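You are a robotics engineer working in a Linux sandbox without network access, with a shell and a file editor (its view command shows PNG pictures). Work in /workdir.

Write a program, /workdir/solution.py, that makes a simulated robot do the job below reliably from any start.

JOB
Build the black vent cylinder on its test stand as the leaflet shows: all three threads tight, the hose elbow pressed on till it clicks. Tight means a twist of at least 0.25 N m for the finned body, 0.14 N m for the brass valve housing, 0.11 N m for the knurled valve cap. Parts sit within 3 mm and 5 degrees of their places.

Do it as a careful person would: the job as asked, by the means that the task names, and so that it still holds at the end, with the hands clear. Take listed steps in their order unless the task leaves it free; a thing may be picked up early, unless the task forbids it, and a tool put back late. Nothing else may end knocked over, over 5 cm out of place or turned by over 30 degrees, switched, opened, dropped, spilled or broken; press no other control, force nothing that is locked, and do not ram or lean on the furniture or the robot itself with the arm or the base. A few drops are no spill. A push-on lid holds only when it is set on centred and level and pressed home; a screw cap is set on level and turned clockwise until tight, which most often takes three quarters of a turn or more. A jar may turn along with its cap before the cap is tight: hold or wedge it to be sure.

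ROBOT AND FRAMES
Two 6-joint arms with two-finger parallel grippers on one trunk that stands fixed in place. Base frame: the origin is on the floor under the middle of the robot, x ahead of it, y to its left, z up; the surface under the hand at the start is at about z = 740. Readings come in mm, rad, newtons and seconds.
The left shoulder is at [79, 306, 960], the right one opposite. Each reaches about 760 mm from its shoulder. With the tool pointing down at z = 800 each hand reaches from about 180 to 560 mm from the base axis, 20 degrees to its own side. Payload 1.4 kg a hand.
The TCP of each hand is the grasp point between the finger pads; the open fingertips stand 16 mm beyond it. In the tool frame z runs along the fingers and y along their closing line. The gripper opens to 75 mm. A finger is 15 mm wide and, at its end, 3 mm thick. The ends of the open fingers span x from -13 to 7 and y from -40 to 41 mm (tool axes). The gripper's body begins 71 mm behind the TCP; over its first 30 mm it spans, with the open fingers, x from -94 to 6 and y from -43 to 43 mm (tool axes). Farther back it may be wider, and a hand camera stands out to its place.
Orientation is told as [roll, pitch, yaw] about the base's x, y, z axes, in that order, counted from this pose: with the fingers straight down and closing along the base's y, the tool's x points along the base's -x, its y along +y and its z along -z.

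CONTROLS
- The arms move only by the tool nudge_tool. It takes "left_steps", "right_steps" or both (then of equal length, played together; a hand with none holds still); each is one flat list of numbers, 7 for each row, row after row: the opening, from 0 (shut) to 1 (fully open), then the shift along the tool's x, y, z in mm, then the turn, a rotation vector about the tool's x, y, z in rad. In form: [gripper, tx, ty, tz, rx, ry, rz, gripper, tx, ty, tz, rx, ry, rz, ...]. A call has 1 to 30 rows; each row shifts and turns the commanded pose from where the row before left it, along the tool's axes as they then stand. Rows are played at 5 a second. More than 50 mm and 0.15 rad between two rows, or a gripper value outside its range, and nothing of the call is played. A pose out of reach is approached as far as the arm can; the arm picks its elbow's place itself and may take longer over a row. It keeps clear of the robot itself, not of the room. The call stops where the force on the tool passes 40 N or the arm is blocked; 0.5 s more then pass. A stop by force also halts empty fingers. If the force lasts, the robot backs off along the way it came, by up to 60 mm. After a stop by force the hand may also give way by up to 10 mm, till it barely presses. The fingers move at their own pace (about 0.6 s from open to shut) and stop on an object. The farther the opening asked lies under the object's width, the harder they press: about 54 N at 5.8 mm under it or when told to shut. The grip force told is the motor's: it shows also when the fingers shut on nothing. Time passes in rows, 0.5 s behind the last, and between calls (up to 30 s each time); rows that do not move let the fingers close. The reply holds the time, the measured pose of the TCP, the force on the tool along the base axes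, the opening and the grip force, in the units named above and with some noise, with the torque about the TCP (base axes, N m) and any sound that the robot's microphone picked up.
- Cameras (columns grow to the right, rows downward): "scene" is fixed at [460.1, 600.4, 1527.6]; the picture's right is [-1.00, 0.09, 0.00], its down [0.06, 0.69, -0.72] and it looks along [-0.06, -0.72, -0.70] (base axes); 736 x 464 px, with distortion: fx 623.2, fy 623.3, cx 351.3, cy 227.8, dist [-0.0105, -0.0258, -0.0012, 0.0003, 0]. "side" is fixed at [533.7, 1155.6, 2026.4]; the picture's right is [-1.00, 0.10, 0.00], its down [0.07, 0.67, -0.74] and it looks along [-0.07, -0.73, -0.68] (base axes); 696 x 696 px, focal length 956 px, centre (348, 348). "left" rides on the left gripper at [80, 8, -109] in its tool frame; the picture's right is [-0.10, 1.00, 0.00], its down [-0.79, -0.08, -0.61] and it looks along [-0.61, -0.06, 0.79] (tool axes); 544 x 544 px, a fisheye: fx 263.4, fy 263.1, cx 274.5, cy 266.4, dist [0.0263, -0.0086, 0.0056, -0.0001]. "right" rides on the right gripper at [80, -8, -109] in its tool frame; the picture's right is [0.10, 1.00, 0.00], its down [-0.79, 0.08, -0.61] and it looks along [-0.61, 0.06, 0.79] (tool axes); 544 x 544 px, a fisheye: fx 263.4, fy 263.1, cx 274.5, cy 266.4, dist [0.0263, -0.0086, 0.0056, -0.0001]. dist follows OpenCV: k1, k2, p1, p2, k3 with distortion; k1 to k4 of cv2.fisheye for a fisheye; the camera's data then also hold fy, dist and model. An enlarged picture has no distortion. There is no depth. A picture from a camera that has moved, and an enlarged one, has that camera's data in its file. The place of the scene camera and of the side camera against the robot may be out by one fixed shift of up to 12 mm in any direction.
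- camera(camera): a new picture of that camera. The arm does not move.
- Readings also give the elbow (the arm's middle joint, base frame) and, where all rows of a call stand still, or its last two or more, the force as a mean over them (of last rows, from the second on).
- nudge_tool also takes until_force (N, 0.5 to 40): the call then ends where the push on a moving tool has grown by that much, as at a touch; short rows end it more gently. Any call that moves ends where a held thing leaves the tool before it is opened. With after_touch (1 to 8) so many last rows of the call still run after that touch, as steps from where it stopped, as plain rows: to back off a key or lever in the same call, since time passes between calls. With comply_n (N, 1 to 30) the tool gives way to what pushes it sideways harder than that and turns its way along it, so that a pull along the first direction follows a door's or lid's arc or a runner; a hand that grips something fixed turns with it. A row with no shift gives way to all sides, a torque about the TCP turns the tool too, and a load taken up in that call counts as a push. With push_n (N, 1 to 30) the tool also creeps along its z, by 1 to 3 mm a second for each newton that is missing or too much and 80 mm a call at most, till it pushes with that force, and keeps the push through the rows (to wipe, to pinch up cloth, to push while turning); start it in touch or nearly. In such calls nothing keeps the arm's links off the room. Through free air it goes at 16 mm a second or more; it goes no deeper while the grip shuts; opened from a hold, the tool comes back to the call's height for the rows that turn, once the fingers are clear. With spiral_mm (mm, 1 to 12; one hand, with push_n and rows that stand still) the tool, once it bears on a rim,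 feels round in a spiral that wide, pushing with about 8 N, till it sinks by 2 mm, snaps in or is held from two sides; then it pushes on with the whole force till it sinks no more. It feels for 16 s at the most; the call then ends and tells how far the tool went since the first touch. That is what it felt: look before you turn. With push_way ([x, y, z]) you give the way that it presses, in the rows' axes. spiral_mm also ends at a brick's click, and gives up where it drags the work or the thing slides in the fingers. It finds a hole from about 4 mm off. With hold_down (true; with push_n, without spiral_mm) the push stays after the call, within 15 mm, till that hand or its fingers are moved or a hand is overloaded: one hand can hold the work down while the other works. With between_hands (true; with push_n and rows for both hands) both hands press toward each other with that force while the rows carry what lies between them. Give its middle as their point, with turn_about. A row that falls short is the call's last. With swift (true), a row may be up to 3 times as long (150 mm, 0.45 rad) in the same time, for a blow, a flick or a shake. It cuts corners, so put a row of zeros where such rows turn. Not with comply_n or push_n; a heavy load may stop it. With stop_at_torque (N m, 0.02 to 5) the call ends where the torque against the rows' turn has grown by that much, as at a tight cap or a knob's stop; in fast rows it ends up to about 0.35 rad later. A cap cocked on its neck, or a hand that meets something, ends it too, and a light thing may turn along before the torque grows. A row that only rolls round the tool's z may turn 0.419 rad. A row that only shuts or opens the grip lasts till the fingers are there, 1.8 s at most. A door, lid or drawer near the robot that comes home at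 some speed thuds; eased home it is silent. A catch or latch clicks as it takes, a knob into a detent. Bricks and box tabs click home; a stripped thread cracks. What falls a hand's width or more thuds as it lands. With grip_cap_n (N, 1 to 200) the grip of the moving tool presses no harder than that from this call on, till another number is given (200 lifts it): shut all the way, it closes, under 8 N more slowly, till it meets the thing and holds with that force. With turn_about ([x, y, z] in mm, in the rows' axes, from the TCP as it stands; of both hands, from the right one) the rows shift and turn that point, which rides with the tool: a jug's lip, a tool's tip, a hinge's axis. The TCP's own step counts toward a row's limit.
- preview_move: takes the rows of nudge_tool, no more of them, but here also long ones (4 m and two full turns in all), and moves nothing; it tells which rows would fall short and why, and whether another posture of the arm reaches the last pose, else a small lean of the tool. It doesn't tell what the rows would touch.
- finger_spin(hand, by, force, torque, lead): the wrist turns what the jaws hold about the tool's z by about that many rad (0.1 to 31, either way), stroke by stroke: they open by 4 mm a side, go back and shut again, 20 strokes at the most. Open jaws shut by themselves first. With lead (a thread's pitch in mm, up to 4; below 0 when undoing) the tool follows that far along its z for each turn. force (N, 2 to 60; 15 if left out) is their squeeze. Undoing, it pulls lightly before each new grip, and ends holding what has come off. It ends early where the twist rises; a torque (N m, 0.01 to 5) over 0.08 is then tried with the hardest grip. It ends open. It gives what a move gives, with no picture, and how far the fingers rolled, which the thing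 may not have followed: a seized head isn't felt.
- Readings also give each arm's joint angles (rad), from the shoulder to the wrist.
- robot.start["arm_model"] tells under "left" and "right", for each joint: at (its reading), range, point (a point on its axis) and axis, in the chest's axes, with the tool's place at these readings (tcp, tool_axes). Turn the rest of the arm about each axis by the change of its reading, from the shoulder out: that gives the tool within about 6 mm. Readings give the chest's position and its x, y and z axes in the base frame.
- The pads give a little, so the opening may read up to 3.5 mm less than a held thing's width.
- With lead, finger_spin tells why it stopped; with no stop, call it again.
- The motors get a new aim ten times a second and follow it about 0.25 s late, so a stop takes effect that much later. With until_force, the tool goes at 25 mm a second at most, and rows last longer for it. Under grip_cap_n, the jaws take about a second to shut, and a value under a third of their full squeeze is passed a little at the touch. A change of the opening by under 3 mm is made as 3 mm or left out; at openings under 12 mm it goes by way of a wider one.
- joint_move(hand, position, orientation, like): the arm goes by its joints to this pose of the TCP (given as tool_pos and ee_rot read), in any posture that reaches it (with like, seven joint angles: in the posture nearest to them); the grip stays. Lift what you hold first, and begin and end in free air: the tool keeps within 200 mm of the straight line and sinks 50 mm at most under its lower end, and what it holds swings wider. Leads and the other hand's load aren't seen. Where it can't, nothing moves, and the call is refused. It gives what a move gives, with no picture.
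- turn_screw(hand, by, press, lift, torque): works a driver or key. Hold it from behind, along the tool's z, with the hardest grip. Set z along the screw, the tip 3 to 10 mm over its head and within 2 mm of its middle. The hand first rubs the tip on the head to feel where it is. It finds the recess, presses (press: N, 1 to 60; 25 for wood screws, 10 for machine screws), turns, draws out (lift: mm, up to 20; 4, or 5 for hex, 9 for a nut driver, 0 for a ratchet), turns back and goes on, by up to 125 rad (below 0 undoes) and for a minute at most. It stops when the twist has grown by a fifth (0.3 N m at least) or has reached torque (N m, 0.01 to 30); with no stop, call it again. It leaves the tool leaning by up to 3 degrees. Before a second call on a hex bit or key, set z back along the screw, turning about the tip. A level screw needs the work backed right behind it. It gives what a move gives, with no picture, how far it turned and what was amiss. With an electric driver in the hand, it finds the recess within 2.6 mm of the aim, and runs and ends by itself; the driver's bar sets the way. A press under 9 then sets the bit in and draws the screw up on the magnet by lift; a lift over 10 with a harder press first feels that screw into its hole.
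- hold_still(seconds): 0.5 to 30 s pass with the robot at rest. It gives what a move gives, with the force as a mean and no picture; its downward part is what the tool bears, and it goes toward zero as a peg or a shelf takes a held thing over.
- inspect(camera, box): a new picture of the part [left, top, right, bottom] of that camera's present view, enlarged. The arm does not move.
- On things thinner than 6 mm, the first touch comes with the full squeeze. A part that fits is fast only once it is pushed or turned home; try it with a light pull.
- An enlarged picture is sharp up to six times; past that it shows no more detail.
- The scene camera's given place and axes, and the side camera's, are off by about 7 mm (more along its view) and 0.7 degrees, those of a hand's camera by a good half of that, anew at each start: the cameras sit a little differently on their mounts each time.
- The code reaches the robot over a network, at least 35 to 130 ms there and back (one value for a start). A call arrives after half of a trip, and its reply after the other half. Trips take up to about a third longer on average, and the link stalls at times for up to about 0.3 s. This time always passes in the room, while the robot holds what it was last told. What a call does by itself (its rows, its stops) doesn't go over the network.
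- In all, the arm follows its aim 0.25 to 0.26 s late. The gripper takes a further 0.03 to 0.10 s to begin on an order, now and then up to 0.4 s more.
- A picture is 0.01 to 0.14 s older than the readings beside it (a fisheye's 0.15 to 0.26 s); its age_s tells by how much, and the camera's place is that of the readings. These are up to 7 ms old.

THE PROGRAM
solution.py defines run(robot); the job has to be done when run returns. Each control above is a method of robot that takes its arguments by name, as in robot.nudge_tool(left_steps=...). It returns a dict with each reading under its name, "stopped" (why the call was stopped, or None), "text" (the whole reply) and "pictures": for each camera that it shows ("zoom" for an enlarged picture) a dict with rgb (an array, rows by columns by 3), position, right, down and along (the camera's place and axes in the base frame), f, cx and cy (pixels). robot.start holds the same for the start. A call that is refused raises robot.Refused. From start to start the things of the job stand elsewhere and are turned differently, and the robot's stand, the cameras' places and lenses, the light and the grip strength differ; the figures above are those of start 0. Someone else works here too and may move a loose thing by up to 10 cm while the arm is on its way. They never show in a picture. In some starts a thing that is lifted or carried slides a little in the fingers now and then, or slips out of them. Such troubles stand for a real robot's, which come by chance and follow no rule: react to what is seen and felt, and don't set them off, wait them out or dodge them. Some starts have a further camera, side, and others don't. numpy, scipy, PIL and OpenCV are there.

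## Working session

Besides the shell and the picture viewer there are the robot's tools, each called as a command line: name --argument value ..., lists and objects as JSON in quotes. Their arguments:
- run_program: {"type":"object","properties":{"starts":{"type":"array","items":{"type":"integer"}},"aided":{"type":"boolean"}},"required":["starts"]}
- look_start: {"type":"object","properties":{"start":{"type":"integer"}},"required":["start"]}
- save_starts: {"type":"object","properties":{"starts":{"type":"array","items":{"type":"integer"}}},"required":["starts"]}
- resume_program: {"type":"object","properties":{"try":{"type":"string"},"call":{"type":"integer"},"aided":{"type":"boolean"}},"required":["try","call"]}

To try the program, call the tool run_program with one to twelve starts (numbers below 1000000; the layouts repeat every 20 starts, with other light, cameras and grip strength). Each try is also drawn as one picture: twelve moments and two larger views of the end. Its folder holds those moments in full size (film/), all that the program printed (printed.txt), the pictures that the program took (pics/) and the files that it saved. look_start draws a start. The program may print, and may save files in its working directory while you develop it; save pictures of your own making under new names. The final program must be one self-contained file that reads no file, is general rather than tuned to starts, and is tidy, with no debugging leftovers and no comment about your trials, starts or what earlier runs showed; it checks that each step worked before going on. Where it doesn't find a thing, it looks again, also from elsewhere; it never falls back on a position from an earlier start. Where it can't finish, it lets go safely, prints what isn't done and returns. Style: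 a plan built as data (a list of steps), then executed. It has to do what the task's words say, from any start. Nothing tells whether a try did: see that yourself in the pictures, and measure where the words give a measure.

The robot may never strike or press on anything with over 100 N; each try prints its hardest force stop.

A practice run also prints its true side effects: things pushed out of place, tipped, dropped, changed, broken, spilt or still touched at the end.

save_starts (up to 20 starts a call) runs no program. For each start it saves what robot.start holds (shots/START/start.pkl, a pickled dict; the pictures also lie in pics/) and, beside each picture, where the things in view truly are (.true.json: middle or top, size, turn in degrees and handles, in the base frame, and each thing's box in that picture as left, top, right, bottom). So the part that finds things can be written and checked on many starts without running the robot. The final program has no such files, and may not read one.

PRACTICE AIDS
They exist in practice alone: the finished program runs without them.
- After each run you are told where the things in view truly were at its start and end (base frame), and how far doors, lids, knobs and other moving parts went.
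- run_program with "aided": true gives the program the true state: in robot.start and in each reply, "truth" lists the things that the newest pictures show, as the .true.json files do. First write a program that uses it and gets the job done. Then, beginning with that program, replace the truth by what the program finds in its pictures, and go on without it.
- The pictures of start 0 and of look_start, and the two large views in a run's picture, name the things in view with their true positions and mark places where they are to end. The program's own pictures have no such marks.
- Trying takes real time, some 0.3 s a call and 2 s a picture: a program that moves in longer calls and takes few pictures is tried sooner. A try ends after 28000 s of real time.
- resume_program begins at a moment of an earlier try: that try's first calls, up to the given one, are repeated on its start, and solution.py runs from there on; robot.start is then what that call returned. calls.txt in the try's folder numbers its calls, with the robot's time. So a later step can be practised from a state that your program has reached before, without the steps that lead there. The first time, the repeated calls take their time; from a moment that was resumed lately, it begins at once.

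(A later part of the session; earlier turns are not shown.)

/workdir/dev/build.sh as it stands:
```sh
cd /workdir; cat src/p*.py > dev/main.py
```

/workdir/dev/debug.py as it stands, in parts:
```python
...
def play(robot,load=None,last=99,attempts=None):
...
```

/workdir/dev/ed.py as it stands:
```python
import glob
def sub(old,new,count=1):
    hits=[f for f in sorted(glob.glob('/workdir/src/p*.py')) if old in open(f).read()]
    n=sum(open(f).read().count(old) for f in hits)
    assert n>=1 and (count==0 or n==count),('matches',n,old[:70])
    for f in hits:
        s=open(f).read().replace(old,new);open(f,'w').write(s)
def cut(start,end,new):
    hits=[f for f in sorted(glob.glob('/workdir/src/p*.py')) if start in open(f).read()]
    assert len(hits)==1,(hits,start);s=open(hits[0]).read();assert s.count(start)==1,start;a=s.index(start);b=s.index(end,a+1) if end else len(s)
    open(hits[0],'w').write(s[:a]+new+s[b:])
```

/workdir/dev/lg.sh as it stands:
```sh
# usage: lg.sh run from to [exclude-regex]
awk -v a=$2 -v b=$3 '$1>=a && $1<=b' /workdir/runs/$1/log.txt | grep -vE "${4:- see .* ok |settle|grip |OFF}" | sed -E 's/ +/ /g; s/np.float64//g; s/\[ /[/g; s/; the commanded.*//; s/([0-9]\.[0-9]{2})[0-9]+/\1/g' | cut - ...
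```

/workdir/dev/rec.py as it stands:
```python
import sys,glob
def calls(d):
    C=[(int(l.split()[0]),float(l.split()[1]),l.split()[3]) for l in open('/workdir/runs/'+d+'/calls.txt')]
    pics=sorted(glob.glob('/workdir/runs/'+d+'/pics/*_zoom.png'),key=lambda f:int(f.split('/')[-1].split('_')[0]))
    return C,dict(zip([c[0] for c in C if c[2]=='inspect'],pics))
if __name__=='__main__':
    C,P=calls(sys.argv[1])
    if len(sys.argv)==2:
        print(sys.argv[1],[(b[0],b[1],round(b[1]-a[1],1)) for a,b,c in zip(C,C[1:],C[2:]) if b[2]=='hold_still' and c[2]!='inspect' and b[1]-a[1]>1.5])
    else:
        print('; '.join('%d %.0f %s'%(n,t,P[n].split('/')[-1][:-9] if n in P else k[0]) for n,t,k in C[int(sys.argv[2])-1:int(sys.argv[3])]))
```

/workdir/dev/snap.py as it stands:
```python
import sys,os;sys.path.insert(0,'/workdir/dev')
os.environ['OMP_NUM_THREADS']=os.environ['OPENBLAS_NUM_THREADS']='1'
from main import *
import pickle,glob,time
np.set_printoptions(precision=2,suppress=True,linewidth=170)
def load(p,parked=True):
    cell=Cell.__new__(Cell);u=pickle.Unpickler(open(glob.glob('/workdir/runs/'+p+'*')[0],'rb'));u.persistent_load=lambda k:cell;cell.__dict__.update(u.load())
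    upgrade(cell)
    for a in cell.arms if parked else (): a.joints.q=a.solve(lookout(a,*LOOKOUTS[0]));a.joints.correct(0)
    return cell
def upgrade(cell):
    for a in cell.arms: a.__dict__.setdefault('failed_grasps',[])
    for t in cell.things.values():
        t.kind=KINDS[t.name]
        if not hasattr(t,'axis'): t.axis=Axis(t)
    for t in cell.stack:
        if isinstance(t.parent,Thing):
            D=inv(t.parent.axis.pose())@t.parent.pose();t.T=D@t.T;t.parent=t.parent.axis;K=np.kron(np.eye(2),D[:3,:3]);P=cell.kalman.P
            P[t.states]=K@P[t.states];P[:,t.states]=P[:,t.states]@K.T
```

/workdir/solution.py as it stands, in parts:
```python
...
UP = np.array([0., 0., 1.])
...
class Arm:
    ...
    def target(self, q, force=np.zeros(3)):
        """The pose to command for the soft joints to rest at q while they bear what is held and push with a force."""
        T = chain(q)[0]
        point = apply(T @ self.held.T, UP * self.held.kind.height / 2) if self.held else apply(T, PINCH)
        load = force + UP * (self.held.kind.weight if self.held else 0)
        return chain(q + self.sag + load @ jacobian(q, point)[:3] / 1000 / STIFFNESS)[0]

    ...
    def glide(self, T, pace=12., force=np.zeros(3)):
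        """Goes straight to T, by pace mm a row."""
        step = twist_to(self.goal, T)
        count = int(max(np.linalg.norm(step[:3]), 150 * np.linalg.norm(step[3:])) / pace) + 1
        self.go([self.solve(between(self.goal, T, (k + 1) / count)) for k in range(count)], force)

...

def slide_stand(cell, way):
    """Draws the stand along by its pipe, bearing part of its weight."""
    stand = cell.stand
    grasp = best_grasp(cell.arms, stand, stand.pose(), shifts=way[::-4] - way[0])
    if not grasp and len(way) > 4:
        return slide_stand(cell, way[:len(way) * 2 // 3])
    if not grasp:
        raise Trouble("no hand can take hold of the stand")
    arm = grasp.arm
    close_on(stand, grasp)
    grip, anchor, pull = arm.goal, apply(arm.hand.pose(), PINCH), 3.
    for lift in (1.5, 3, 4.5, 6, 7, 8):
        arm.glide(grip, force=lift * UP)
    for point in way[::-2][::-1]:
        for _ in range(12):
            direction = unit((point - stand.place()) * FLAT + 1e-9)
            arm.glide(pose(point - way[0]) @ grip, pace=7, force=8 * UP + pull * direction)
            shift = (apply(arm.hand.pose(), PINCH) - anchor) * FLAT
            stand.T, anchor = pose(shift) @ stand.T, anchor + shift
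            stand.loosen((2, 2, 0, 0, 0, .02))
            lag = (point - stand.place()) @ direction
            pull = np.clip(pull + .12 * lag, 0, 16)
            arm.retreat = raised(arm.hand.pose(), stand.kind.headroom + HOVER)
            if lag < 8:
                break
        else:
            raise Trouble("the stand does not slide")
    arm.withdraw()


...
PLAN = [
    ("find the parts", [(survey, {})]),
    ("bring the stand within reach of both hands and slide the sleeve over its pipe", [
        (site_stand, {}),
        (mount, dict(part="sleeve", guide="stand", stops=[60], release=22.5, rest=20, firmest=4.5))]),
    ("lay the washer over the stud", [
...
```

```bash
cd /workdir; cat src/p*.py > solution.py; grep -h "barb_way" runs/048_*/log.txt; sh dev/lg.sh 048_start504 200 600 " see |grip |suppose" | tail -50
```

```text
 145    76   < barb_way -120 -120.0
 153    75   < barb_way -68 -68.0
 216 130 >> slide_stand (array([676.4, -104.6, 740. ]), array([496.4, -124.6, 740. ]))
 216 130 >> close_on ('right', 'stand', 'lean 0.80 r 649 w 39')
 222 143 settle right 2 [0.2 -0.2 0. -0.1 0.1 0.1]
 225 146 settle right 1 [0.2 -1.4 -1.3 -0. 0.2 -0. ]
 230 150 settle right 3 [0.2 -0.4 -0.1 0.1 0.1 -0.1]
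 232 152 OFF right [-7.4 -4.4 -11. -0.7 2.2 -0.4] q [0.3 1.2 0.9 0.2 -0.2 -0.2] sag [2 7 -7 3 1 -1] F [-3. -1.5 0.1]
 233 153 OFF right [-14.8 -6.4 -24.5 -1.5 4.3 -0.5] q [0.3 1.2 0.9 0.2 -0.2 -0.2] sag [2 7 -7 3 1 -1] F [-6. -1.2 -2.6]
 234 154 OFF right [-21.8 -8.6 -37.9 -2.1 6.4 -0.5] q [0.3 1.2 0.9 0.2 -0.2 -0.2] sag [2 7 -7 3 1 -1] F [-2.3 -1. -4.9]
 235 155 OFF right [-28.1 -10.2 -51.2 -2.9 8.8 -0.5] q [0.3 1.2 0.9 0.2 -0.2 -0.2] sag [2 7 -7 3 1 -1] F [8.1 1.6 -7.6]
 236 156 OFF right [-31.9 -12.5 -61.5 -3.3 10.3 -0.6] q [0.3 1.2 0.9 0.2 -0.2 -0.2] sag [2 7 -7 3 1 -1] F [-4.6 -0.6 -5.4]
 237 157 OFF right [-35.9 -13.3 -71.3 -3.8 11.8 -0.7] q [0.3 1.2 0.9 0.2 -0.2 -0.2] sag [2 7 -7 3 1 -1] F [-4. -1.3 -7. ]
 238 158 OFF right [-41.6 6.5 -69.5 -1.5 12.1 2. ] q [0.3 1.2 0.9 0.2 -0.2 -0.2] sag [2 7 -7 3 1 -1] F [2.4 2.9 -6.3]
 239 159 OFF right [-16.7 -20.7 -54. -3.5 6.6 -2.1] q [0.3 1.1 1.1 0.1 -0.2 -0.2] sag [2 7 -7 3 1 -1] F [9.3 0.4 -8.8]
 240 160 OFF right [-13.3 -17. -47.2 -2.6 5.4 -2.1] q [0.3 1.1 1.1 0.1 -0.2 -0.2] sag [2 7 -7 3 1 -1] F [5.7 0.4 -8.5]
 241 162 OFF right [-8.8 -20. -39.9 -2.5 3.9 -2.7] q [0.3 1. 1.3 0. -0.1 -0.2] sag [2 7 -7 3 1 -1] F [9.3 1.3 -8.5]
 242 163 OFF right [-3.9 -20.5 -32.6 -2.6 2.6 -2.7] q [0.3 0.9 1.4 -0. -0.1 -0.2] sag [2 7 -7 3 1 -1] F [18.4 3.4 -11.3]
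 243 164 OFF right [0. -20.3 -26.6 -2.5 1.6 -2.7] q [0.3 0.9 1.5 -0.1 -0.1 -0.2] sag [2 7 -7 3 1 -1] F [6.1 -0.2 -8.1]
 244 166 OFF right [3.8 -19.6 -21.1 -2.4 0.4 -2.9] q [0.3 0.8 1.7 -0.2 -0.1 -0.2] sag [2 7 -7 3 1 -1] F [8.9 0.8 -7.2]
 245 167 OFF right [8.1 -18.4 -15.8 -2.2 -0.4 -2.9] q [0.4 0.8 1.8 -0.2 -0.1 -0.2] sag [2 7 -7 3 1 -1] F [9.1 0.6 -8.2]
 248 172 OFF right [13.1 -13. -4.5 -2.1 -2. -2.3] q [0.4 0.6 2.1 -0.4 -0.1 -0.2] sag [2 7 -7 3 1 -1] F [7.7 0. -6.4]
 251 175 < slide_stand [497.2 -121. 740. ]
```

```bash
cd /workdir; python dev/rec.py 047_start504; cat > tmp/stub_049.py <<'EOF'
import sys;sys.path.insert(0,'/workdir/dev')
from debug import *
def run(robot):
    S['cap']=520
    r=robot.hold_still(seconds=.5);pics={}
    for c in ('scene','side','left','right'):
        try: pics[c]=robot.camera(camera=c)['pictures'][c]
        except Exception: pass
    robot.start=dict(r,pictures=pics)
    main.PLAN[1]=(main.PLAN[1][0],main.PLAN[1][1][:1])
    play(robot,last=1)
EOF
cp tmp/stub_049.py solution.py
```

```text
047_start504 [(229, 143.7, 2.2)]
```

resume_program --try "047_start504" --call 233 --aided true

```text
start 504: the program ran to its end; ended at 577 s after 470 calls; force stops 0; side effects: none; picture: runs/049_start504/film.png
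truly, at the start (base frame, mm): vent test stand middle [679.0, -103.0, 770.0], turned -120.0 degrees; vent sleeve middle [534.0, -57.0, 776.0], turned 58.0 degrees; sealing washer middle [734.0, 190.0, 764.0], turned 151.0 degrees; valve poppet middle [361.0, -97.0, 753.0], turned -158.0 degrees; valve spring middle [436.0, -64.0, 751.0], turned 2.0 degrees; finned body middle [477.0, 36.0, 801.0], turned -39.0 degrees; brass valve housing middle [339.0, -153.0, 759.0], turned 116.0 degrees; knurled valve cap middle [489.0, -305.0, 757.0], turned 155.0 degrees; hose elbow middle [421.0, -328.0, 751.0], turned -142.0 degrees; valve parts board middle [382.0, -247.0, 753.0], turned -135.0 degrees
truly, at the end (base frame, mm): vent test stand middle [741.0, -72.0, 770.0], turned -119.0 degrees; vent sleeve middle [446.0, -400.0, 776.0], turned 14.0 degrees; sealing washer middle [734.0, 190.0, 764.0], turned 151.0 degrees; valve poppet middle [361.0, -97.0, 753.0], turned -158.0 degrees; valve spring middle [436.0, -64.0, 751.0], turned 2.0 degrees; finned body middle [477.0, 36.0, 801.0], turned -39.0 degrees; brass valve housing middle [339.0, -153.0, 759.0], turned 116.0 degrees; knurled valve cap middle [489.0, -305.0, 757.0], turned 155.0 degrees; hose elbow middle [421.0, -328.0, 751.0], turned -142.0 degrees; valve parts board middle [382.0, -247.0, 753.0], turned -135.0 degrees
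bring the stand within reach of both hands and slide the sleeve over its pipe: the right arm was stopped: stopped in row 2 (right hand): the arm was blocked; the commanded pose is now the measured one
bring the stand within reach of both hands and slide the sleeve over its pipe: the right arm was stopped: stopped in row 2 (right hand): the arm was blocked; the commanded pose is now the measured one
bring the stand within reach of both hands and slide the sleeve over its pipe: the right arm was stopped: stopped in row 2 (right hand): the arm was blocked; the commanded pose is now the measured one
bring the stand within reach of both hands and slide the sleeve over its pipe: the right arm was stopped: stopped in row 2 (right hand): the arm was blocked; the commanded pose is now the measured one
bring the stand within reach of both hands and slide the sleeve over its pipe: the right arm was stopped: stopped in row 2 (right hand): the arm was blocked; the commanded pose is now the measured one
bring the stand within reach of both hands and slide the sleeve over its pipe: the right arm was stopped: stopped in row 2 (right hand): the arm was blocked; the commanded pose is now the measured one
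bring the stand within reach of both hands and slide the sleeve over its pipe: the right arm was stopped: stopped in row 2 (right hand): the arm was blocked; the commanded pose is now the measured one
bring the stand within reach of both hands and slide the sleeve over its pipe: the right arm was stopped: stopped in row 2 (right hand): the arm was blocked; the commanded pose is now the measured one
bring the stand within reach of both hands and slide the sleeve over its pipe: the right arm was stopped: stopped in row 2 (right hand): the arm was blocked; the commanded pose is now the measured one
Not done: bring the stand within reach of both hands and slide the sleeve over its pipe
cpu 43
```

```bash
cd /workdir; cat src/p*.py > solution.py; d=$(ls -d runs/049* | cut -d/ -f2); grep -E ">>|TROUBLE|< slide|grip " runs/$d/log.txt | cut -c1-150 | tail -30; grep -o "F \[.*" runs/$d/log.txt | tr -d '[]F' | awk '{f=sqrt($1*$1+$2*$2+$3*$3); if(f>m)m=f} END{print "max F",m}'
```

```text
 348   448 TROUBLE in slide_stand the right arm was stopped: stopped in row 2 (right hand): the arm was blocked; the commanded pose is now the measure
 348   448 TROUBLE in site_stand the right arm was stopped: stopped in row 2 (right hand): the arm was blocked; the commanded pose is now the measured
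 348   448 >> recover 
 353   459 >> site_stand 
 363   460 >> slide_stand (array([738.8, -73.7, 740. ]), array([ 498.8, -123.7,  740. ]))
 363   460 >> slide_stand (array([738.8, -73.7, 740. ]), array([588.8, -83.7, 740. ]))
 363   460 >> close_on ('right', 'stand', 'lean 1.05 r 716 w 39')
 380   481     grip right 38.9
 384   486 TROUBLE in slide_stand the right arm was stopped: stopped in row 2 (right hand): the arm was blocked; the commanded pose is now the measure
 384   486 TROUBLE in slide_stand the right arm was stopped: stopped in row 2 (right hand): the arm was blocked; the commanded pose is now the measure
 384   486 TROUBLE in site_stand the right arm was stopped: stopped in row 2 (right hand): the arm was blocked; the commanded pose is now the measured
 384   486 >> recover 
 389   497 >> site_stand 
 399   498 >> slide_stand (array([739.1, -73.5, 740. ]), array([ 499.1, -123.5,  740. ]))
 399   498 >> slide_stand (array([739.1, -73.5, 740. ]), array([589.1, -73.5, 740. ]))
 399   498 >> close_on ('right', 'stand', 'lean 1.05 r 716 w 39')
 420   523     grip right 38.9
 425   529 TROUBLE in slide_stand the right arm was stopped: stopped in row 2 (right hand): the arm was blocked; the commanded pose is now the measure
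 425   529 TROUBLE in slide_stand the right arm was stopped: stopped in row 2 (right hand): the arm was blocked; the commanded pose is now the measure
 425   529 TROUBLE in site_stand the right arm was stopped: stopped in row 2 (right hand): the arm was blocked; the commanded pose is now the measured
 425   529 >> recover 
 430   540 >> site_stand 
 440   541 >> slide_stand (array([738.8, -73.5, 740. ]), array([ 498.8, -123.5,  740. ]))
 440   541 >> slide_stand (array([738.8, -73.5, 740. ]), array([588.8, -83.5, 740. ]))
 440   541 >> close_on ('right', 'stand', 'lean 1.05 r 716 w 39')
 455   561     grip right 38.9
 460   566 TROUBLE in slide_stand the right arm was stopped: stopped in row 2 (right hand): the arm was blocked; the commanded pose is now the measure
 460   566 TROUBLE in slide_stand the right arm was stopped: stopped in row 2 (right hand): the arm was blocked; the commanded pose is now the measure
 460   566 TROUBLE in site_stand the right arm was stopped: stopped in row 2 (right hand): the arm was blocked; the commanded pose is now the measured
 460   566 >> recover 
max F 19.9995
```

```bash
cd /workdir; grep -h -B7 -m3 "TROUBLE in slide_stand" runs/049_start504/log.txt | grep -v "TROUBLE" | sed -E 's/ +/ /g' | cut -c1-170; for r in 045_start404 040_start44 034_start4; do echo == $r; grep -h -B6 -m2 "STOP.*blocked\|blocked" runs/$r/log.txt | sed -E 's/ +/ /g' | cut -c1-170 | head -9; done; grep -n "OFF" -B4 -A3 dev/debug.py; echo; grep -h -B1 "blocked" runs/049_start504/log.txt | grep OFF | sed -E 's/ +/ /g' | cut -c1-130
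```

```text
 169 256 grip right 38.6
 170 257 OFF right [ -6.6 -4. -16.2 -1. 2.7 -0.2] q [ 0.3 1.4 0.7 0. 0.1 -0. ] sag [ 3 0 4 -4 3 0] F [ 5.6 1.8 -1.7]
 171 258 OFF right [-13.8 -6. -34.5 -1.9 5.2 -0.2] q [ 0.3 1.4 0.7 -0. 0.1 -0. ] sag [ 3 0 4 -4 3 0] F [-1. -0.1 -3.4]
 172 258 OFF right [-19.8 -8.3 -52.3 -2.8 7.9 -0.1] q [ 0.3 1.4 0.7 0. 0.1 -0. ] sag [ 3 0 4 -4 3 0] F [ 6.6 2.3 -6.2]
 173 260 OFF right [-25.7 -10.1 -70.9 -3.7 10.4 -0.1] q [ 0.3 1.4 0.7 -0. 0.1 -0. ] sag [ 3 0 4 -4 3 0] F [-6.6 -2.5 -6.4]
 174 261 ! stopped in row 2 (right hand): the arm was blocked; the commanded pose is now the measured one []
 174 261 TEXT stopped in row 2 (right hand): the arm was blocked; the commanded pose is now the measured one
--
 202 291 settle right 1 [-0.1 0.2 -0.1 -0.1 0.2 0.2]
 203 292 grip right 38.9
 204 293 OFF right [ -9.7 -6.4 -18.7 -0.9 2.7 -0.3] q [ 0.3 1.4 0.7 -0. 0.1 -0. ] sag [ 3 27 -53 21 -3 -1] F [-5.4 -3.4 -0.4]
 205 294 OFF right [-16.5 -8.7 -36.8 -1.9 5.3 -0.4] q [ 0.3 1.4 0.7 -0. 0.1 -0. ] sag [ 3 27 -53 21 -3 -1] F [-4.6 -2.6 -0.8]
 206 295 OFF right [-22.9 -10.8 -55.3 -2.8 7.9 -0.3] q [ 0.3 1.4 0.7 -0. 0.1 -0. ] sag [ 3 27 -53 21 -3 -1] F [-7.1 -2.6 -3.3]
 207 296 OFF right [-28.3 -12.7 -74.1 -3.8 10.7 -0.3] q [ 0.3 1.4 0.7 -0. 0.1 -0. ] sag [ 3 27 -53 21 -3 -1] F [-6.1 -2.8 -5.8]
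 208 298 ! stopped in row 2 (right hand): the arm was blocked; the commanded pose is now the measured one []
== 045_start404
 235 158 grip right 38.9
 236 158 OFF right [-9.4 0.4 -9.6 -0.5 1.9 0.1] q [ 0.3 1.1 1.1 0.1 -0.2 -0.2] sag [ -5 16 -10 -6 1 -3] F [ 0. 0.8 -0.6]
 237 160 OFF right [-17.2 -1.8 -23.5 -1.2 4.2 -0. ] q [ 0.3 1.1 1.1 0.1 -0.2 -0.2] sag [ -5 16 -10 -6 1 -3] F [-3.2 -1.3 -1.8]
 238 160 OFF right [-23.9 -4.1 -37.4 -1.9 6.4 -0.1] q [ 0.3 1.1 1.1 0.1 -0.2 -0.2] sag [ -5 16 -10 -6 1 -3] F [-0.6 -0.2 -3.4]
 239 162 OFF right [-31.2 -5.1 -52.2 -2.6 8.8 -0.1] q [ 0.3 1.1 1.1 0.1 -0.2 -0.2] sag [ -5 16 -10 -6 1 -3] F [-14.5 -4.1 -3.9]
 240 162 OFF right [-34.5 -7.8 -61.5 -3. 10.2 -0.2] q [ 0.3 1.1 1.1 0.1 -0.2 -0.2] sag [ -5 16 -10 -6 1 -3] F [-4.8 -1.8 -6.6]
 241 164 ! stopped in row 2 (right hand): the arm was blocked; the commanded pose is now the measured one []
 241 164 TEXT stopped in row 2 (right hand): the arm was blocked; the commanded pose is now the measured one
== 040_start44
 234 146 settle right 4 [ 0.7 0.1 2.3 -0.1 -0. -0. ]
 236 147 see stand right ok q=0.64 sh=1.00 d2=17 w2=3 [-1.8 1.5 -1.2 -0.8 0. 0.3] err [-2.1 -1.5 -0. ]
 237 148 settle right 1 [-0.3 0.6 0.1 0.1 -0.2 0. ]
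 238 149 grip right 38.9
 239 150 OFF right [-15.1 -0. -18. -1. 3.4 0.1] q [ 0.3 1.1 1.1 0.1 -0.2 -0.2] sag [ -8 21 -28 14 -1 -4] F [-11.5 -3.2 -1.2]
 240 151 OFF right [-26.6 -4.3 -41.2 -2.1 7.2 -0.1] q [ 0.3 1.1 1.1 0.1 -0.2 -0.2] sag [ -8 21 -28 14 -1 -4] F [-5.8 -0.7 -4.5]
 241 153 ! stopped in row 2 (right hand): the arm was blocked; the commanded pose is now the measured one []
 241 153 TEXT stopped in row 2 (right hand): the arm was blocked; the commanded pose is now the measured one
== 034_start4
 265 145 settle right 2 [-0.1 -0.2 -2.2 -0.2 0.4 0.2]
 267 146 see stand right ok q=0.63 sh=1.00 d2=8 w2=2 [ 0.2 0.5 -1.2 0.9 0.3 -0.4] err [-1.1 -1.5 -0. ]
 270 149 settle right 3 [ 0.1 0.6 0.8 -0. -0. -0.1]
 272 150 see stand right ok q=0.62 sh=1.00 d2=7 w2=1 [-0.8 0.5 -0.7 0.6 -0.3 -0.6] err [-1.1 -1.5 -0. ]
 273 152 settle right 1 [ 0.8 -0.3 0.3 0. -0.3 -0.1]
 274 153 grip right 38.8
 275 155 ! stopped in row 4 (right hand): the arm was blocked; the commanded pose is now the measured one []
 275 155 TEXT stopped in row 4 (right hand): the arm was blocked; the commanded pose is now the measured one
120-    return r
121-@wrapm(Arm,'follow')
122-def _(old,self,path,*a,**k):
123-    r=old(self,path,*a,**k);d=twist_to(self.command,self.reading(S['r']))*[1,1,1,57,57,57]
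124:    if np.abs(d[:3]).max()>9 or np.abs(d[3:]).max()>1.5: log('   OFF',self.name,d,'q',self.joints.q,'sag',np.int32(self.sag*1000),'F',np.array(S['r'][self.name+'_ft_force']))
125-    return r
126-
127-traced('barb_way',show=lambda *a:None,after=lambda r,c:('%.0f'%np.degrees(bearing(r)),S['truth'].get('stand',{}).get('yaw')))

 173 260 OFF right [-25.7 -10.1 -70.9 -3.7 10.4 -0.1] q [ 0.3 1.4 0.7 -0. 0.1 -0. ] sag [ 3 0 4 -4 3 0] F [-6.6 -2.5 -6.4]
 207 296 OFF right [-28.3 -12.7 -74.1 -3.8 10.7 -0.3] q [ 0.3 1.4 0.7 -0. 0.1 -0. ] sag [ 3 27 -53 21 -3 -1] F [-6.1 -2.8 -5.8]
 243 335 OFF right [-30.9 -11.3 -85.4 -4.5 12.1 -0. ] q [ 0.3 1.4 0.7 -0. 0.1 -0. ] sag [ 0 15 -30 8 -2 1] F [16.3 7.3 -9. ]
 278 372 OFF right [-32.2 -11.4 -86.2 -4.4 12.9 -0. ] q [ 0.3 1.4 0.7 0. 0.1 -0. ] sag [ 0 26 -57 29 -3 -3] F [-8.5 -3.3 -4. ]
 312 409 OFF right [-27.1 -10.8 -72.9 -3.8 10.7 -0. ] q [ 0.3 1.4 0.7 -0. 0.1 -0. ] sag [ 1 10 -12 -2 -1 -1] F [-7. -2.7 -4.6]
 347 446 OFF right [-29. -8.9 -76.5 -3.9 10.5 -0.1] q [ 0.3 1.4 0.7 -0. 0.1 -0. ] sag [ -2 17 -41 17 -5 0] F [-5.6 -1.9 -4.5]
 383 484 OFF right [-23.5 -7.7 -60.4 -3.2 8.6 -0. ] q [ 0.3 1.4 0.7 -0. 0.1 -0. ] sag [ -2 4 -21 4 -1 -1] F [ 1.9 0.2 -2.6]
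 424 527 OFF right [-28.9 -14.2 -78.7 -3.5 10.9 -0.4] q [ 0.3 1.4 0.7 -0. 0.1 -0. ] sag [ 2 18 -50 24 1 -9] F [16.7 5.2 -8.9]
 459 565 OFF right [-27.9 -11.8 -71. -3.7 10.2 -0.1] q [ 0.3 1.4 0.7 -0. 0.1 -0. ] sag [ 1 23 -38 13 -1 0] F [ 5. 1.6 -5.1]
```

```bash
cd /workdir/dev; python - <<'EOF'
from ed import *
sub('''def slide_stand(cell, way):
''','''def relief(arm):
    """The force with which a hand bears the stand: less where the joints would give way too far under it."""
    give = np.linalg.norm((arm.target(arm.joints.q, UP) - arm.target(arm.joints.q))[:3, 3])
    return UP * min(8, 60 / give)


def slide_stand(cell, way):
''')
sub('''    for lift in (1.5, 3, 4.5, 6, 7, 8):
        arm.glide(grip, force=lift * UP)
''','''    for share in (.2, .4, .6, .75, .9, 1):
        arm.glide(grip, force=share * relief(arm))
''')
sub('force=8 * UP + pull * direction','force=relief(arm) + pull * direction')
EOF
sh build.sh; cd ..; cp tmp/stub_049.py solution.py
```

```text
(no output)
```

resume_program --try "047_start504" --call 233 --aided true

```text
start 504: the program ran to its end; ended at 367 s after 285 calls; force stops 0; side effects: none; picture: runs/050_start504/film.png
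truly, at the start (base frame, mm): vent test stand middle [679.0, -103.0, 770.0], turned -120.0 degrees; vent sleeve middle [534.0, -57.0, 776.0], turned 58.0 degrees; sealing washer middle [734.0, 190.0, 764.0], turned 151.0 degrees; valve poppet middle [361.0, -97.0, 753.0], turned -158.0 degrees; valve spring middle [436.0, -64.0, 751.0], turned 2.0 degrees; finned body middle [477.0, 36.0, 801.0], turned -39.0 degrees; brass valve housing middle [339.0, -153.0, 759.0], turned 116.0 degrees; knurled valve cap middle [489.0, -305.0, 757.0], turned 155.0 degrees; hose elbow middle [421.0, -328.0, 751.0], turned -142.0 degrees; valve parts board middle [382.0, -247.0, 753.0], turned -135.0 degrees
truly, at the end (base frame, mm): vent test stand middle [517.0, -116.0, 770.0], turned -119.0 degrees; vent sleeve middle [446.0, -400.0, 776.0], turned 14.0 degrees; sealing washer middle [734.0, 190.0, 764.0], turned 151.0 degrees; valve poppet middle [361.0, -97.0, 753.0], turned -158.0 degrees; valve spring middle [436.0, -64.0, 751.0], turned 2.0 degrees; finned body middle [477.0, 36.0, 801.0], turned -39.0 degrees; brass valve housing middle [339.0, -153.0, 759.0], turned 116.0 degrees; knurled valve cap middle [489.0, -305.0, 757.0], turned 155.0 degrees; hose elbow middle [421.0, -328.0, 751.0], turned -142.0 degrees; valve parts board middle [382.0, -247.0, 753.0], turned -135.0 degrees
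bring the stand within reach of both hands and slide the sleeve over its pipe: the right arm was stopped: stopped in row 2 (right hand): the arm was blocked; the commanded pose is now the measured one
The vent cylinder is built.
cpu 31
```

```bash
cd /workdir; cat src/p*.py > solution.py; d=$(ls -d runs/050* | cut -d/ -f2); grep -E ">>|TROUBLE|< slide|grip |OFF" runs/$d/log.txt | sed -E 's/ +/ /g' | cut -c1-130 | tail -45
```

```text
 171 257 OFF right [-11. -6.4 -31.5 -1.7 4.8 -0.1] q [ 0.3 1.4 0.7 0. 0.1 -0. ] sag [ 3 -15 28 -12 0 0] F [-0.3 -0.4 -0.8]
 172 258 OFF right [-14.2 -7. -39.8 -2.1 6. -0.1] q [ 0.3 1.4 0.7 0. 0.1 -0. ] sag [ 3 -15 28 -12 0 0] F [-4.8 -1.1 -1.1]
 173 259 OFF right [-16.4 -9. -46.6 -2.3 6.8 -0.1] q [ 0.3 1.4 0.7 -0. 0.1 -0. ] sag [ 3 -15 28 -12 0 0] F [19.2 8. -5.8]
 174 260 OFF right [-18.7 -8.4 -53.3 -2.7 7.8 0. ] q [ 0.3 1.4 0.7 -0. 0.1 -0. ] sag [ 3 -15 28 -12 0 0] F [-6. -1.6 -3.2]
 175 261 OFF right [ -5.1 -13.8 -35.4 -1.9 3.5 -1. ] q [ 0.4 1.3 0.8 -0.1 0.1 -0. ] sag [ 3 -15 28 -12 0 0] F [11.6 2.4 -5.1]
 176 263 OFF right [ -3.3 -14.9 -31.9 -1.7 3.2 -1.9] q [ 0.4 1.2 1. -0.2 0.1 -0. ] sag [ 3 -15 28 -12 0 0] F [12.1 2.6 -4.8]
 177 264 OFF right [ -1.4 -20.3 -30.8 -2. 3. -2.6] q [ 0.4 1.1 1.2 -0.3 0.1 -0. ] sag [ 3 -15 28 -12 0 0] F [11.6 1.8 -5.9]
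 178 266 OFF right [ 0.1 -22.6 -28.7 -2.2 3. -2.7] q [ 0.4 1.1 1.4 -0.4 0.1 0. ] sag [ 3 -15 28 -12 0 0] F [15.6 4.1 -7.7]
 179 267 OFF right [ -0.2 -22.8 -27.5 -2.4 3. -3.2] q [ 0.4 1. 1.5 -0.4 0.1 0. ] sag [ 3 -15 28 -12 0 0] F [14.2 2.7 -7.6]
 180 268 OFF right [ 1.1 -22.5 -27.3 -2.5 2.9 -3.4] q [ 0.4 0.9 1.6 -0.5 0.1 0. ] sag [ 3 -15 28 -12 0 0] F [ 9.6 -0.3 -4.9]
 181 270 OFF right [ 1.6 -22.7 -26.2 -2.6 3. -3. ] q [ 0.4 0.9 1.7 -0.5 0.2 0. ] sag [ 3 -15 28 -12 0 0] F [ 9.6 0.1 -5.2]
 182 271 OFF right [ -0.2 -22.4 -25.5 -2.9 3.2 -3.2] q [ 0.5 0.8 1.8 -0.6 0.2 0. ] sag [ 3 -15 28 -12 0 0] F [ 7.5 -1. -5.2]
 185 275 < slide_stand [588.7 -75.3 740. ]
 185 275 < slide_stand [588.7 -75.3 740. ]
 196 280 >> slide_stand (array([589.5, -78.5, 740. ]), array([ 509.5, -118.5, 740. ]))
 196 280 >> close_on ('right', 'stand', 'lean 0.50 r 575 w 39')
 215 303 grip right 38.9
 216 304 OFF right [ -9.3 -2.2 -13.7 -1.1 2.1 -0.1] q [0.4 1.1 1. 0.6 0.1 0.1] sag [ -2 -1 -10 6 -6 -6] F [-12.6 -6.6 -0.5]
 217 305 OFF right [-14.5 -5.9 -22.7 -1.8 3.6 -0.2] q [0.4 1.1 1. 0.6 0.1 0.1] sag [ -2 -1 -10 6 -6 -6] F [-1.2 -1.3 -2.1]
 218 306 OFF right [-20.2 -8. -32.2 -2.5 5.2 -0.1] q [0.4 1.1 1. 0.6 0.1 0.1] sag [ -2 -1 -10 6 -6 -6] F [-1.2 -1.5 -4.6]
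 219 307 OFF right [-24.5 -9.4 -39.6 -3. 6.6 -0.1] q [0.4 1.1 1. 0.6 0.1 0.1] sag [ -2 -1 -10 6 -6 -6] F [-5.1 -4. -6.3]
 220 308 OFF right [-28.1 -11.6 -46.5 -3.4 7.6 -0.2] q [0.4 1.1 1. 0.6 0.1 0.1] sag [ -2 -1 -10 6 -6 -6] F [ 9.9 4.6 -5.6]
 221 309 OFF right [-31.7 -11.8 -52.3 -3.8 8.5 -0. ] q [0.4 1.1 1. 0.6 0.1 0.1] sag [ -2 -1 -10 6 -6 -6] F [-11.1 -5.5 -7.7]
 222 310 TROUBLE in slide_stand the right arm was stopped: stopped in row 2 (right hand): the arm was blocked; the commanded pose 
 222 310 TROUBLE in site_stand the right arm was stopped: stopped in row 2 (right hand): the arm was blocked; the commanded pose i
 222 310 >> recover 
 227 321 >> site_stand 
 237 322 >> slide_stand (array([589. , -78.7, 740. ]), array([ 509. , -118.7, 740. ]))
 237 322 >> close_on ('right', 'stand', 'lean 0.50 r 575 w 39')
 252 341 grip right 38.6
 253 342 OFF right [-9.6 -3.2 -8.2 -0. 2.1 -0.4] q [0.4 1.1 1. 0.5 0.1 0.1] sag [ 2 20 -27 8 7 -13] F [-4.5 -3.5 -2.4]
 254 343 OFF right [-15.3 -5.6 -17.3 -0.7 3.6 -0.4] q [0.4 1.1 1. 0.5 0.1 0.1] sag [ 2 20 -27 8 7 -13] F [-0.6 -0.5 -1.6]
 255 344 OFF right [-21.1 -8.2 -27. -1.3 5.1 -0.3] q [0.4 1.1 1. 0.5 0.1 0.1] sag [ 2 20 -27 8 7 -13] F [-1.8 -1.6 -2.7]
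 256 345 OFF right [-25.2 -9.9 -34.2 -1.8 6.3 -0.3] q [0.4 1.1 1. 0.5 0.1 0.1] sag [ 2 20 -27 8 7 -13] F [ 4.6 1.2 -4.3]
 257 346 OFF right [-29.4 -11.5 -41.7 -2.3 7.5 -0.3] q [0.4 1.1 1. 0.5 0.1 0.1] sag [ 2 20 -27 8 7 -13] F [-0.2 0. -5.8]
 258 347 OFF right [-32. -12.8 -46.8 -2.6 8.3 -0.2] q [0.4 1.1 1. 0.5 0.1 0.1] sag [ 2 20 -27 8 7 -13] F [-6.2 -1.6 -7.4]
 259 348 OFF right [-45.8 -24.3 -62.8 -5.2 12.5 -0.7] q [0.4 1.1 1. 0.5 0.1 0.1] sag [ 2 20 -27 8 7 -13] F [-7.8 -6.7 -6.5]
 260 350 OFF right [ -4.3 1.5 -30.5 0.4 1.4 0.2] q [0.4 1. 1.2 0.4 0.1 0.1] sag [ 2 20 -27 8 7 -13] F [ 1.8 0.2 -9.1]
 261 351 OFF right [ 6.4 5.7 -21.2 1.4 -1.4 -0. ] q [0.4 1. 1.2 0.4 0.1 0.1] sag [ 2 20 -27 8 7 -13] F [ 7.3 3. -8.1]
 262 352 OFF right [ 11.7 10.6 -15.2 2.5 -2.8 -0. ] q [0.4 1. 1.2 0.4 0.1 0.1] sag [ 2 20 -27 8 7 -13] F [ 5.9 2.7 -8.5]
 263 353 OFF right [ 17.9 10.7 -11.6 2.7 -4.2 -0.3] q [0.4 1. 1.2 0.4 0.1 0.1] sag [ 2 20 -27 8 7 -13] F [ 8.6 3.3 -7.8]
 264 354 OFF right [10.1 25. -7.9 5. -3.1 0.7] q [0.4 0.9 1.4 0.4 0.1 0.1] sag [ 2 20 -27 8 7 -13] F [ 9.2 5.8 -6.9]
 265 356 OFF right [23.1 15.7 -3.6 3.4 -5.4 -0.4] q [0.4 0.8 1.6 0.3 0.1 0. ] sag [ 2 20 -27 8 7 -13] F [ 9.9 6. -7.8]
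 266 357 OFF right [29.6 4.9 -0.8 2.3 -6.7 -1.2] q [0.4 0.7 1.7 0.2 0.1 0.1] sag [ 2 20 -27 8 7 -13] F [ 6.7 1.5 -0.7]
 269 361 < slide_stand [ 511.6 -115.5 740. ]
```

```bash
cd /workdir; grep -n "60 / give\|pull = 3\|pull=3" src/p*.py; grep -n "def slide_stand" -A75 src/p*.py | cut -d- -f2- | head -130; grep -n "def relief" -B2 -A16 src/p*.py
```

```text
src/p8_handling.py:269:    return UP * min(8, 60 / give)
src/p8_handling.py:272:def slide_stand(cell, way):
273-    """Draws the stand along by its pipe, bearing part of its weight."""
274-    stand = cell.stand
275-    grasp = best_grasp(cell.arms, stand, stand.pose(), shifts=way[::-4] - way[0])
276-    if not grasp and len(way) > 4:
277-        return slide_stand(cell, way[:len(way) * 2 // 3])
278-    if not grasp:
279-        raise Trouble("no hand can take hold of the stand")
280-    arm = grasp.arm
281-    close_on(stand, grasp)
282-    grip, anchor, pull = arm.goal, apply(arm.hand.pose(), PINCH), 3.
283-    for share in (.2, .4, .6, .75, .9, 1):
284-        arm.glide(grip, force=share * relief(arm))
285-    for point in way[::-2][::-1]:
286-        for _ in range(12):
287-            direction = unit((point - stand.place()) * FLAT + 1e-9)
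288-            arm.glide(pose(point - way[0]) @ grip, pace=7, force=relief(arm) + pull * direction)
289-            shift = (apply(arm.hand.pose(), PINCH) - anchor) * FLAT
290-            stand.T, anchor = pose(shift) @ stand.T, anchor + shift
291-            stand.loosen((2, 2, 0, 0, 0, .02))
292-            lag = (point - stand.place()) @ direction
293-            pull = np.clip(pull + .12 * lag, 0, 16)
294-            arm.retreat = raised(arm.hand.pose(), stand.kind.headroom + HOVER)
295-            if lag < 8:
296-                break
297-        else:
298-            raise Trouble("the stand does not slide")
299-    arm.withdraw()
300-
301-
302-def site_stand(cell):
303-    for _ in range(10):
304-        take_stock(cell)
305-        way, blockers = way_to_site(cell)
306-        if len(way) < 3:
307-            return
308-        for thing in sorted(blockers, key=lambda thing: -thing.kind.height):
309-            if not set_aside(cell, thing, way, [cell.nearest_arm(thing)]):
310-                raise Trouble(f"no hand can move the {thing.name}")
311-        if not blockers:
312-            slide_stand(cell, way)
313-    raise Trouble("the stand does not come to a good place")
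314-
315-
src/p8_handling.py-264-
src/p8_handling.py-265-
src/p8_handling.py:266:def relief(arm):
src/p8_handling.py-267-    """The force with which a hand bears the stand: less where the joints would give way too far under it."""
src/p8_handling.py-268-    give = np.linalg.norm((arm.target(arm.joints.q, UP) - arm.target(arm.joints.q))[:3, 3])
src/p8_handling.py-269-    return UP * min(8, 60 / give)
src/p8_handling.py-270-
src/p8_handling.py-271-
src/p8_handling.py-272-def slide_stand(cell, way):
src/p8_handling.py-273-    """Draws the stand along by its pipe, bearing part of its weight."""
src/p8_handling.py-274-    stand = cell.stand
src/p8_handling.py-275-    grasp = best_grasp(cell.arms, stand, stand.pose(), shifts=way[::-4] - way[0])
src/p8_handling.py-276-    if not grasp and len(way) > 4:
src/p8_handling.py-277-        return slide_stand(cell, way[:len(way) * 2 // 3])
src/p8_handling.py-278-    if not grasp:
src/p8_handling.py-279-        raise Trouble("no hand can take hold of the stand")
src/p8_handling.py-280-    arm = grasp.arm
src/p8_handling.py-281-    close_on(stand, grasp)
src/p8_handling.py-282-    grip, anchor, pull = arm.goal, apply(arm.hand.pose(), PINCH), 3.
```

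```bash
cd /workdir; sed -i 's|min(8, 60 / give)|min(8, 52 / give)|' src/p8_handling.py; cat src/p*.py > solution.py; cp solution.py tmp/solution_051.py; awk 'length>120' solution.py | wc -l; python -c "import solution; print('ok')"; python -m pyflakes solution.py 2>/dev/null | head; grep -n "truth\|open(\|imwrite\|pickle" solution.py | head; wc -l solution.py
```

```text
0
ok
2026 solution.py
```

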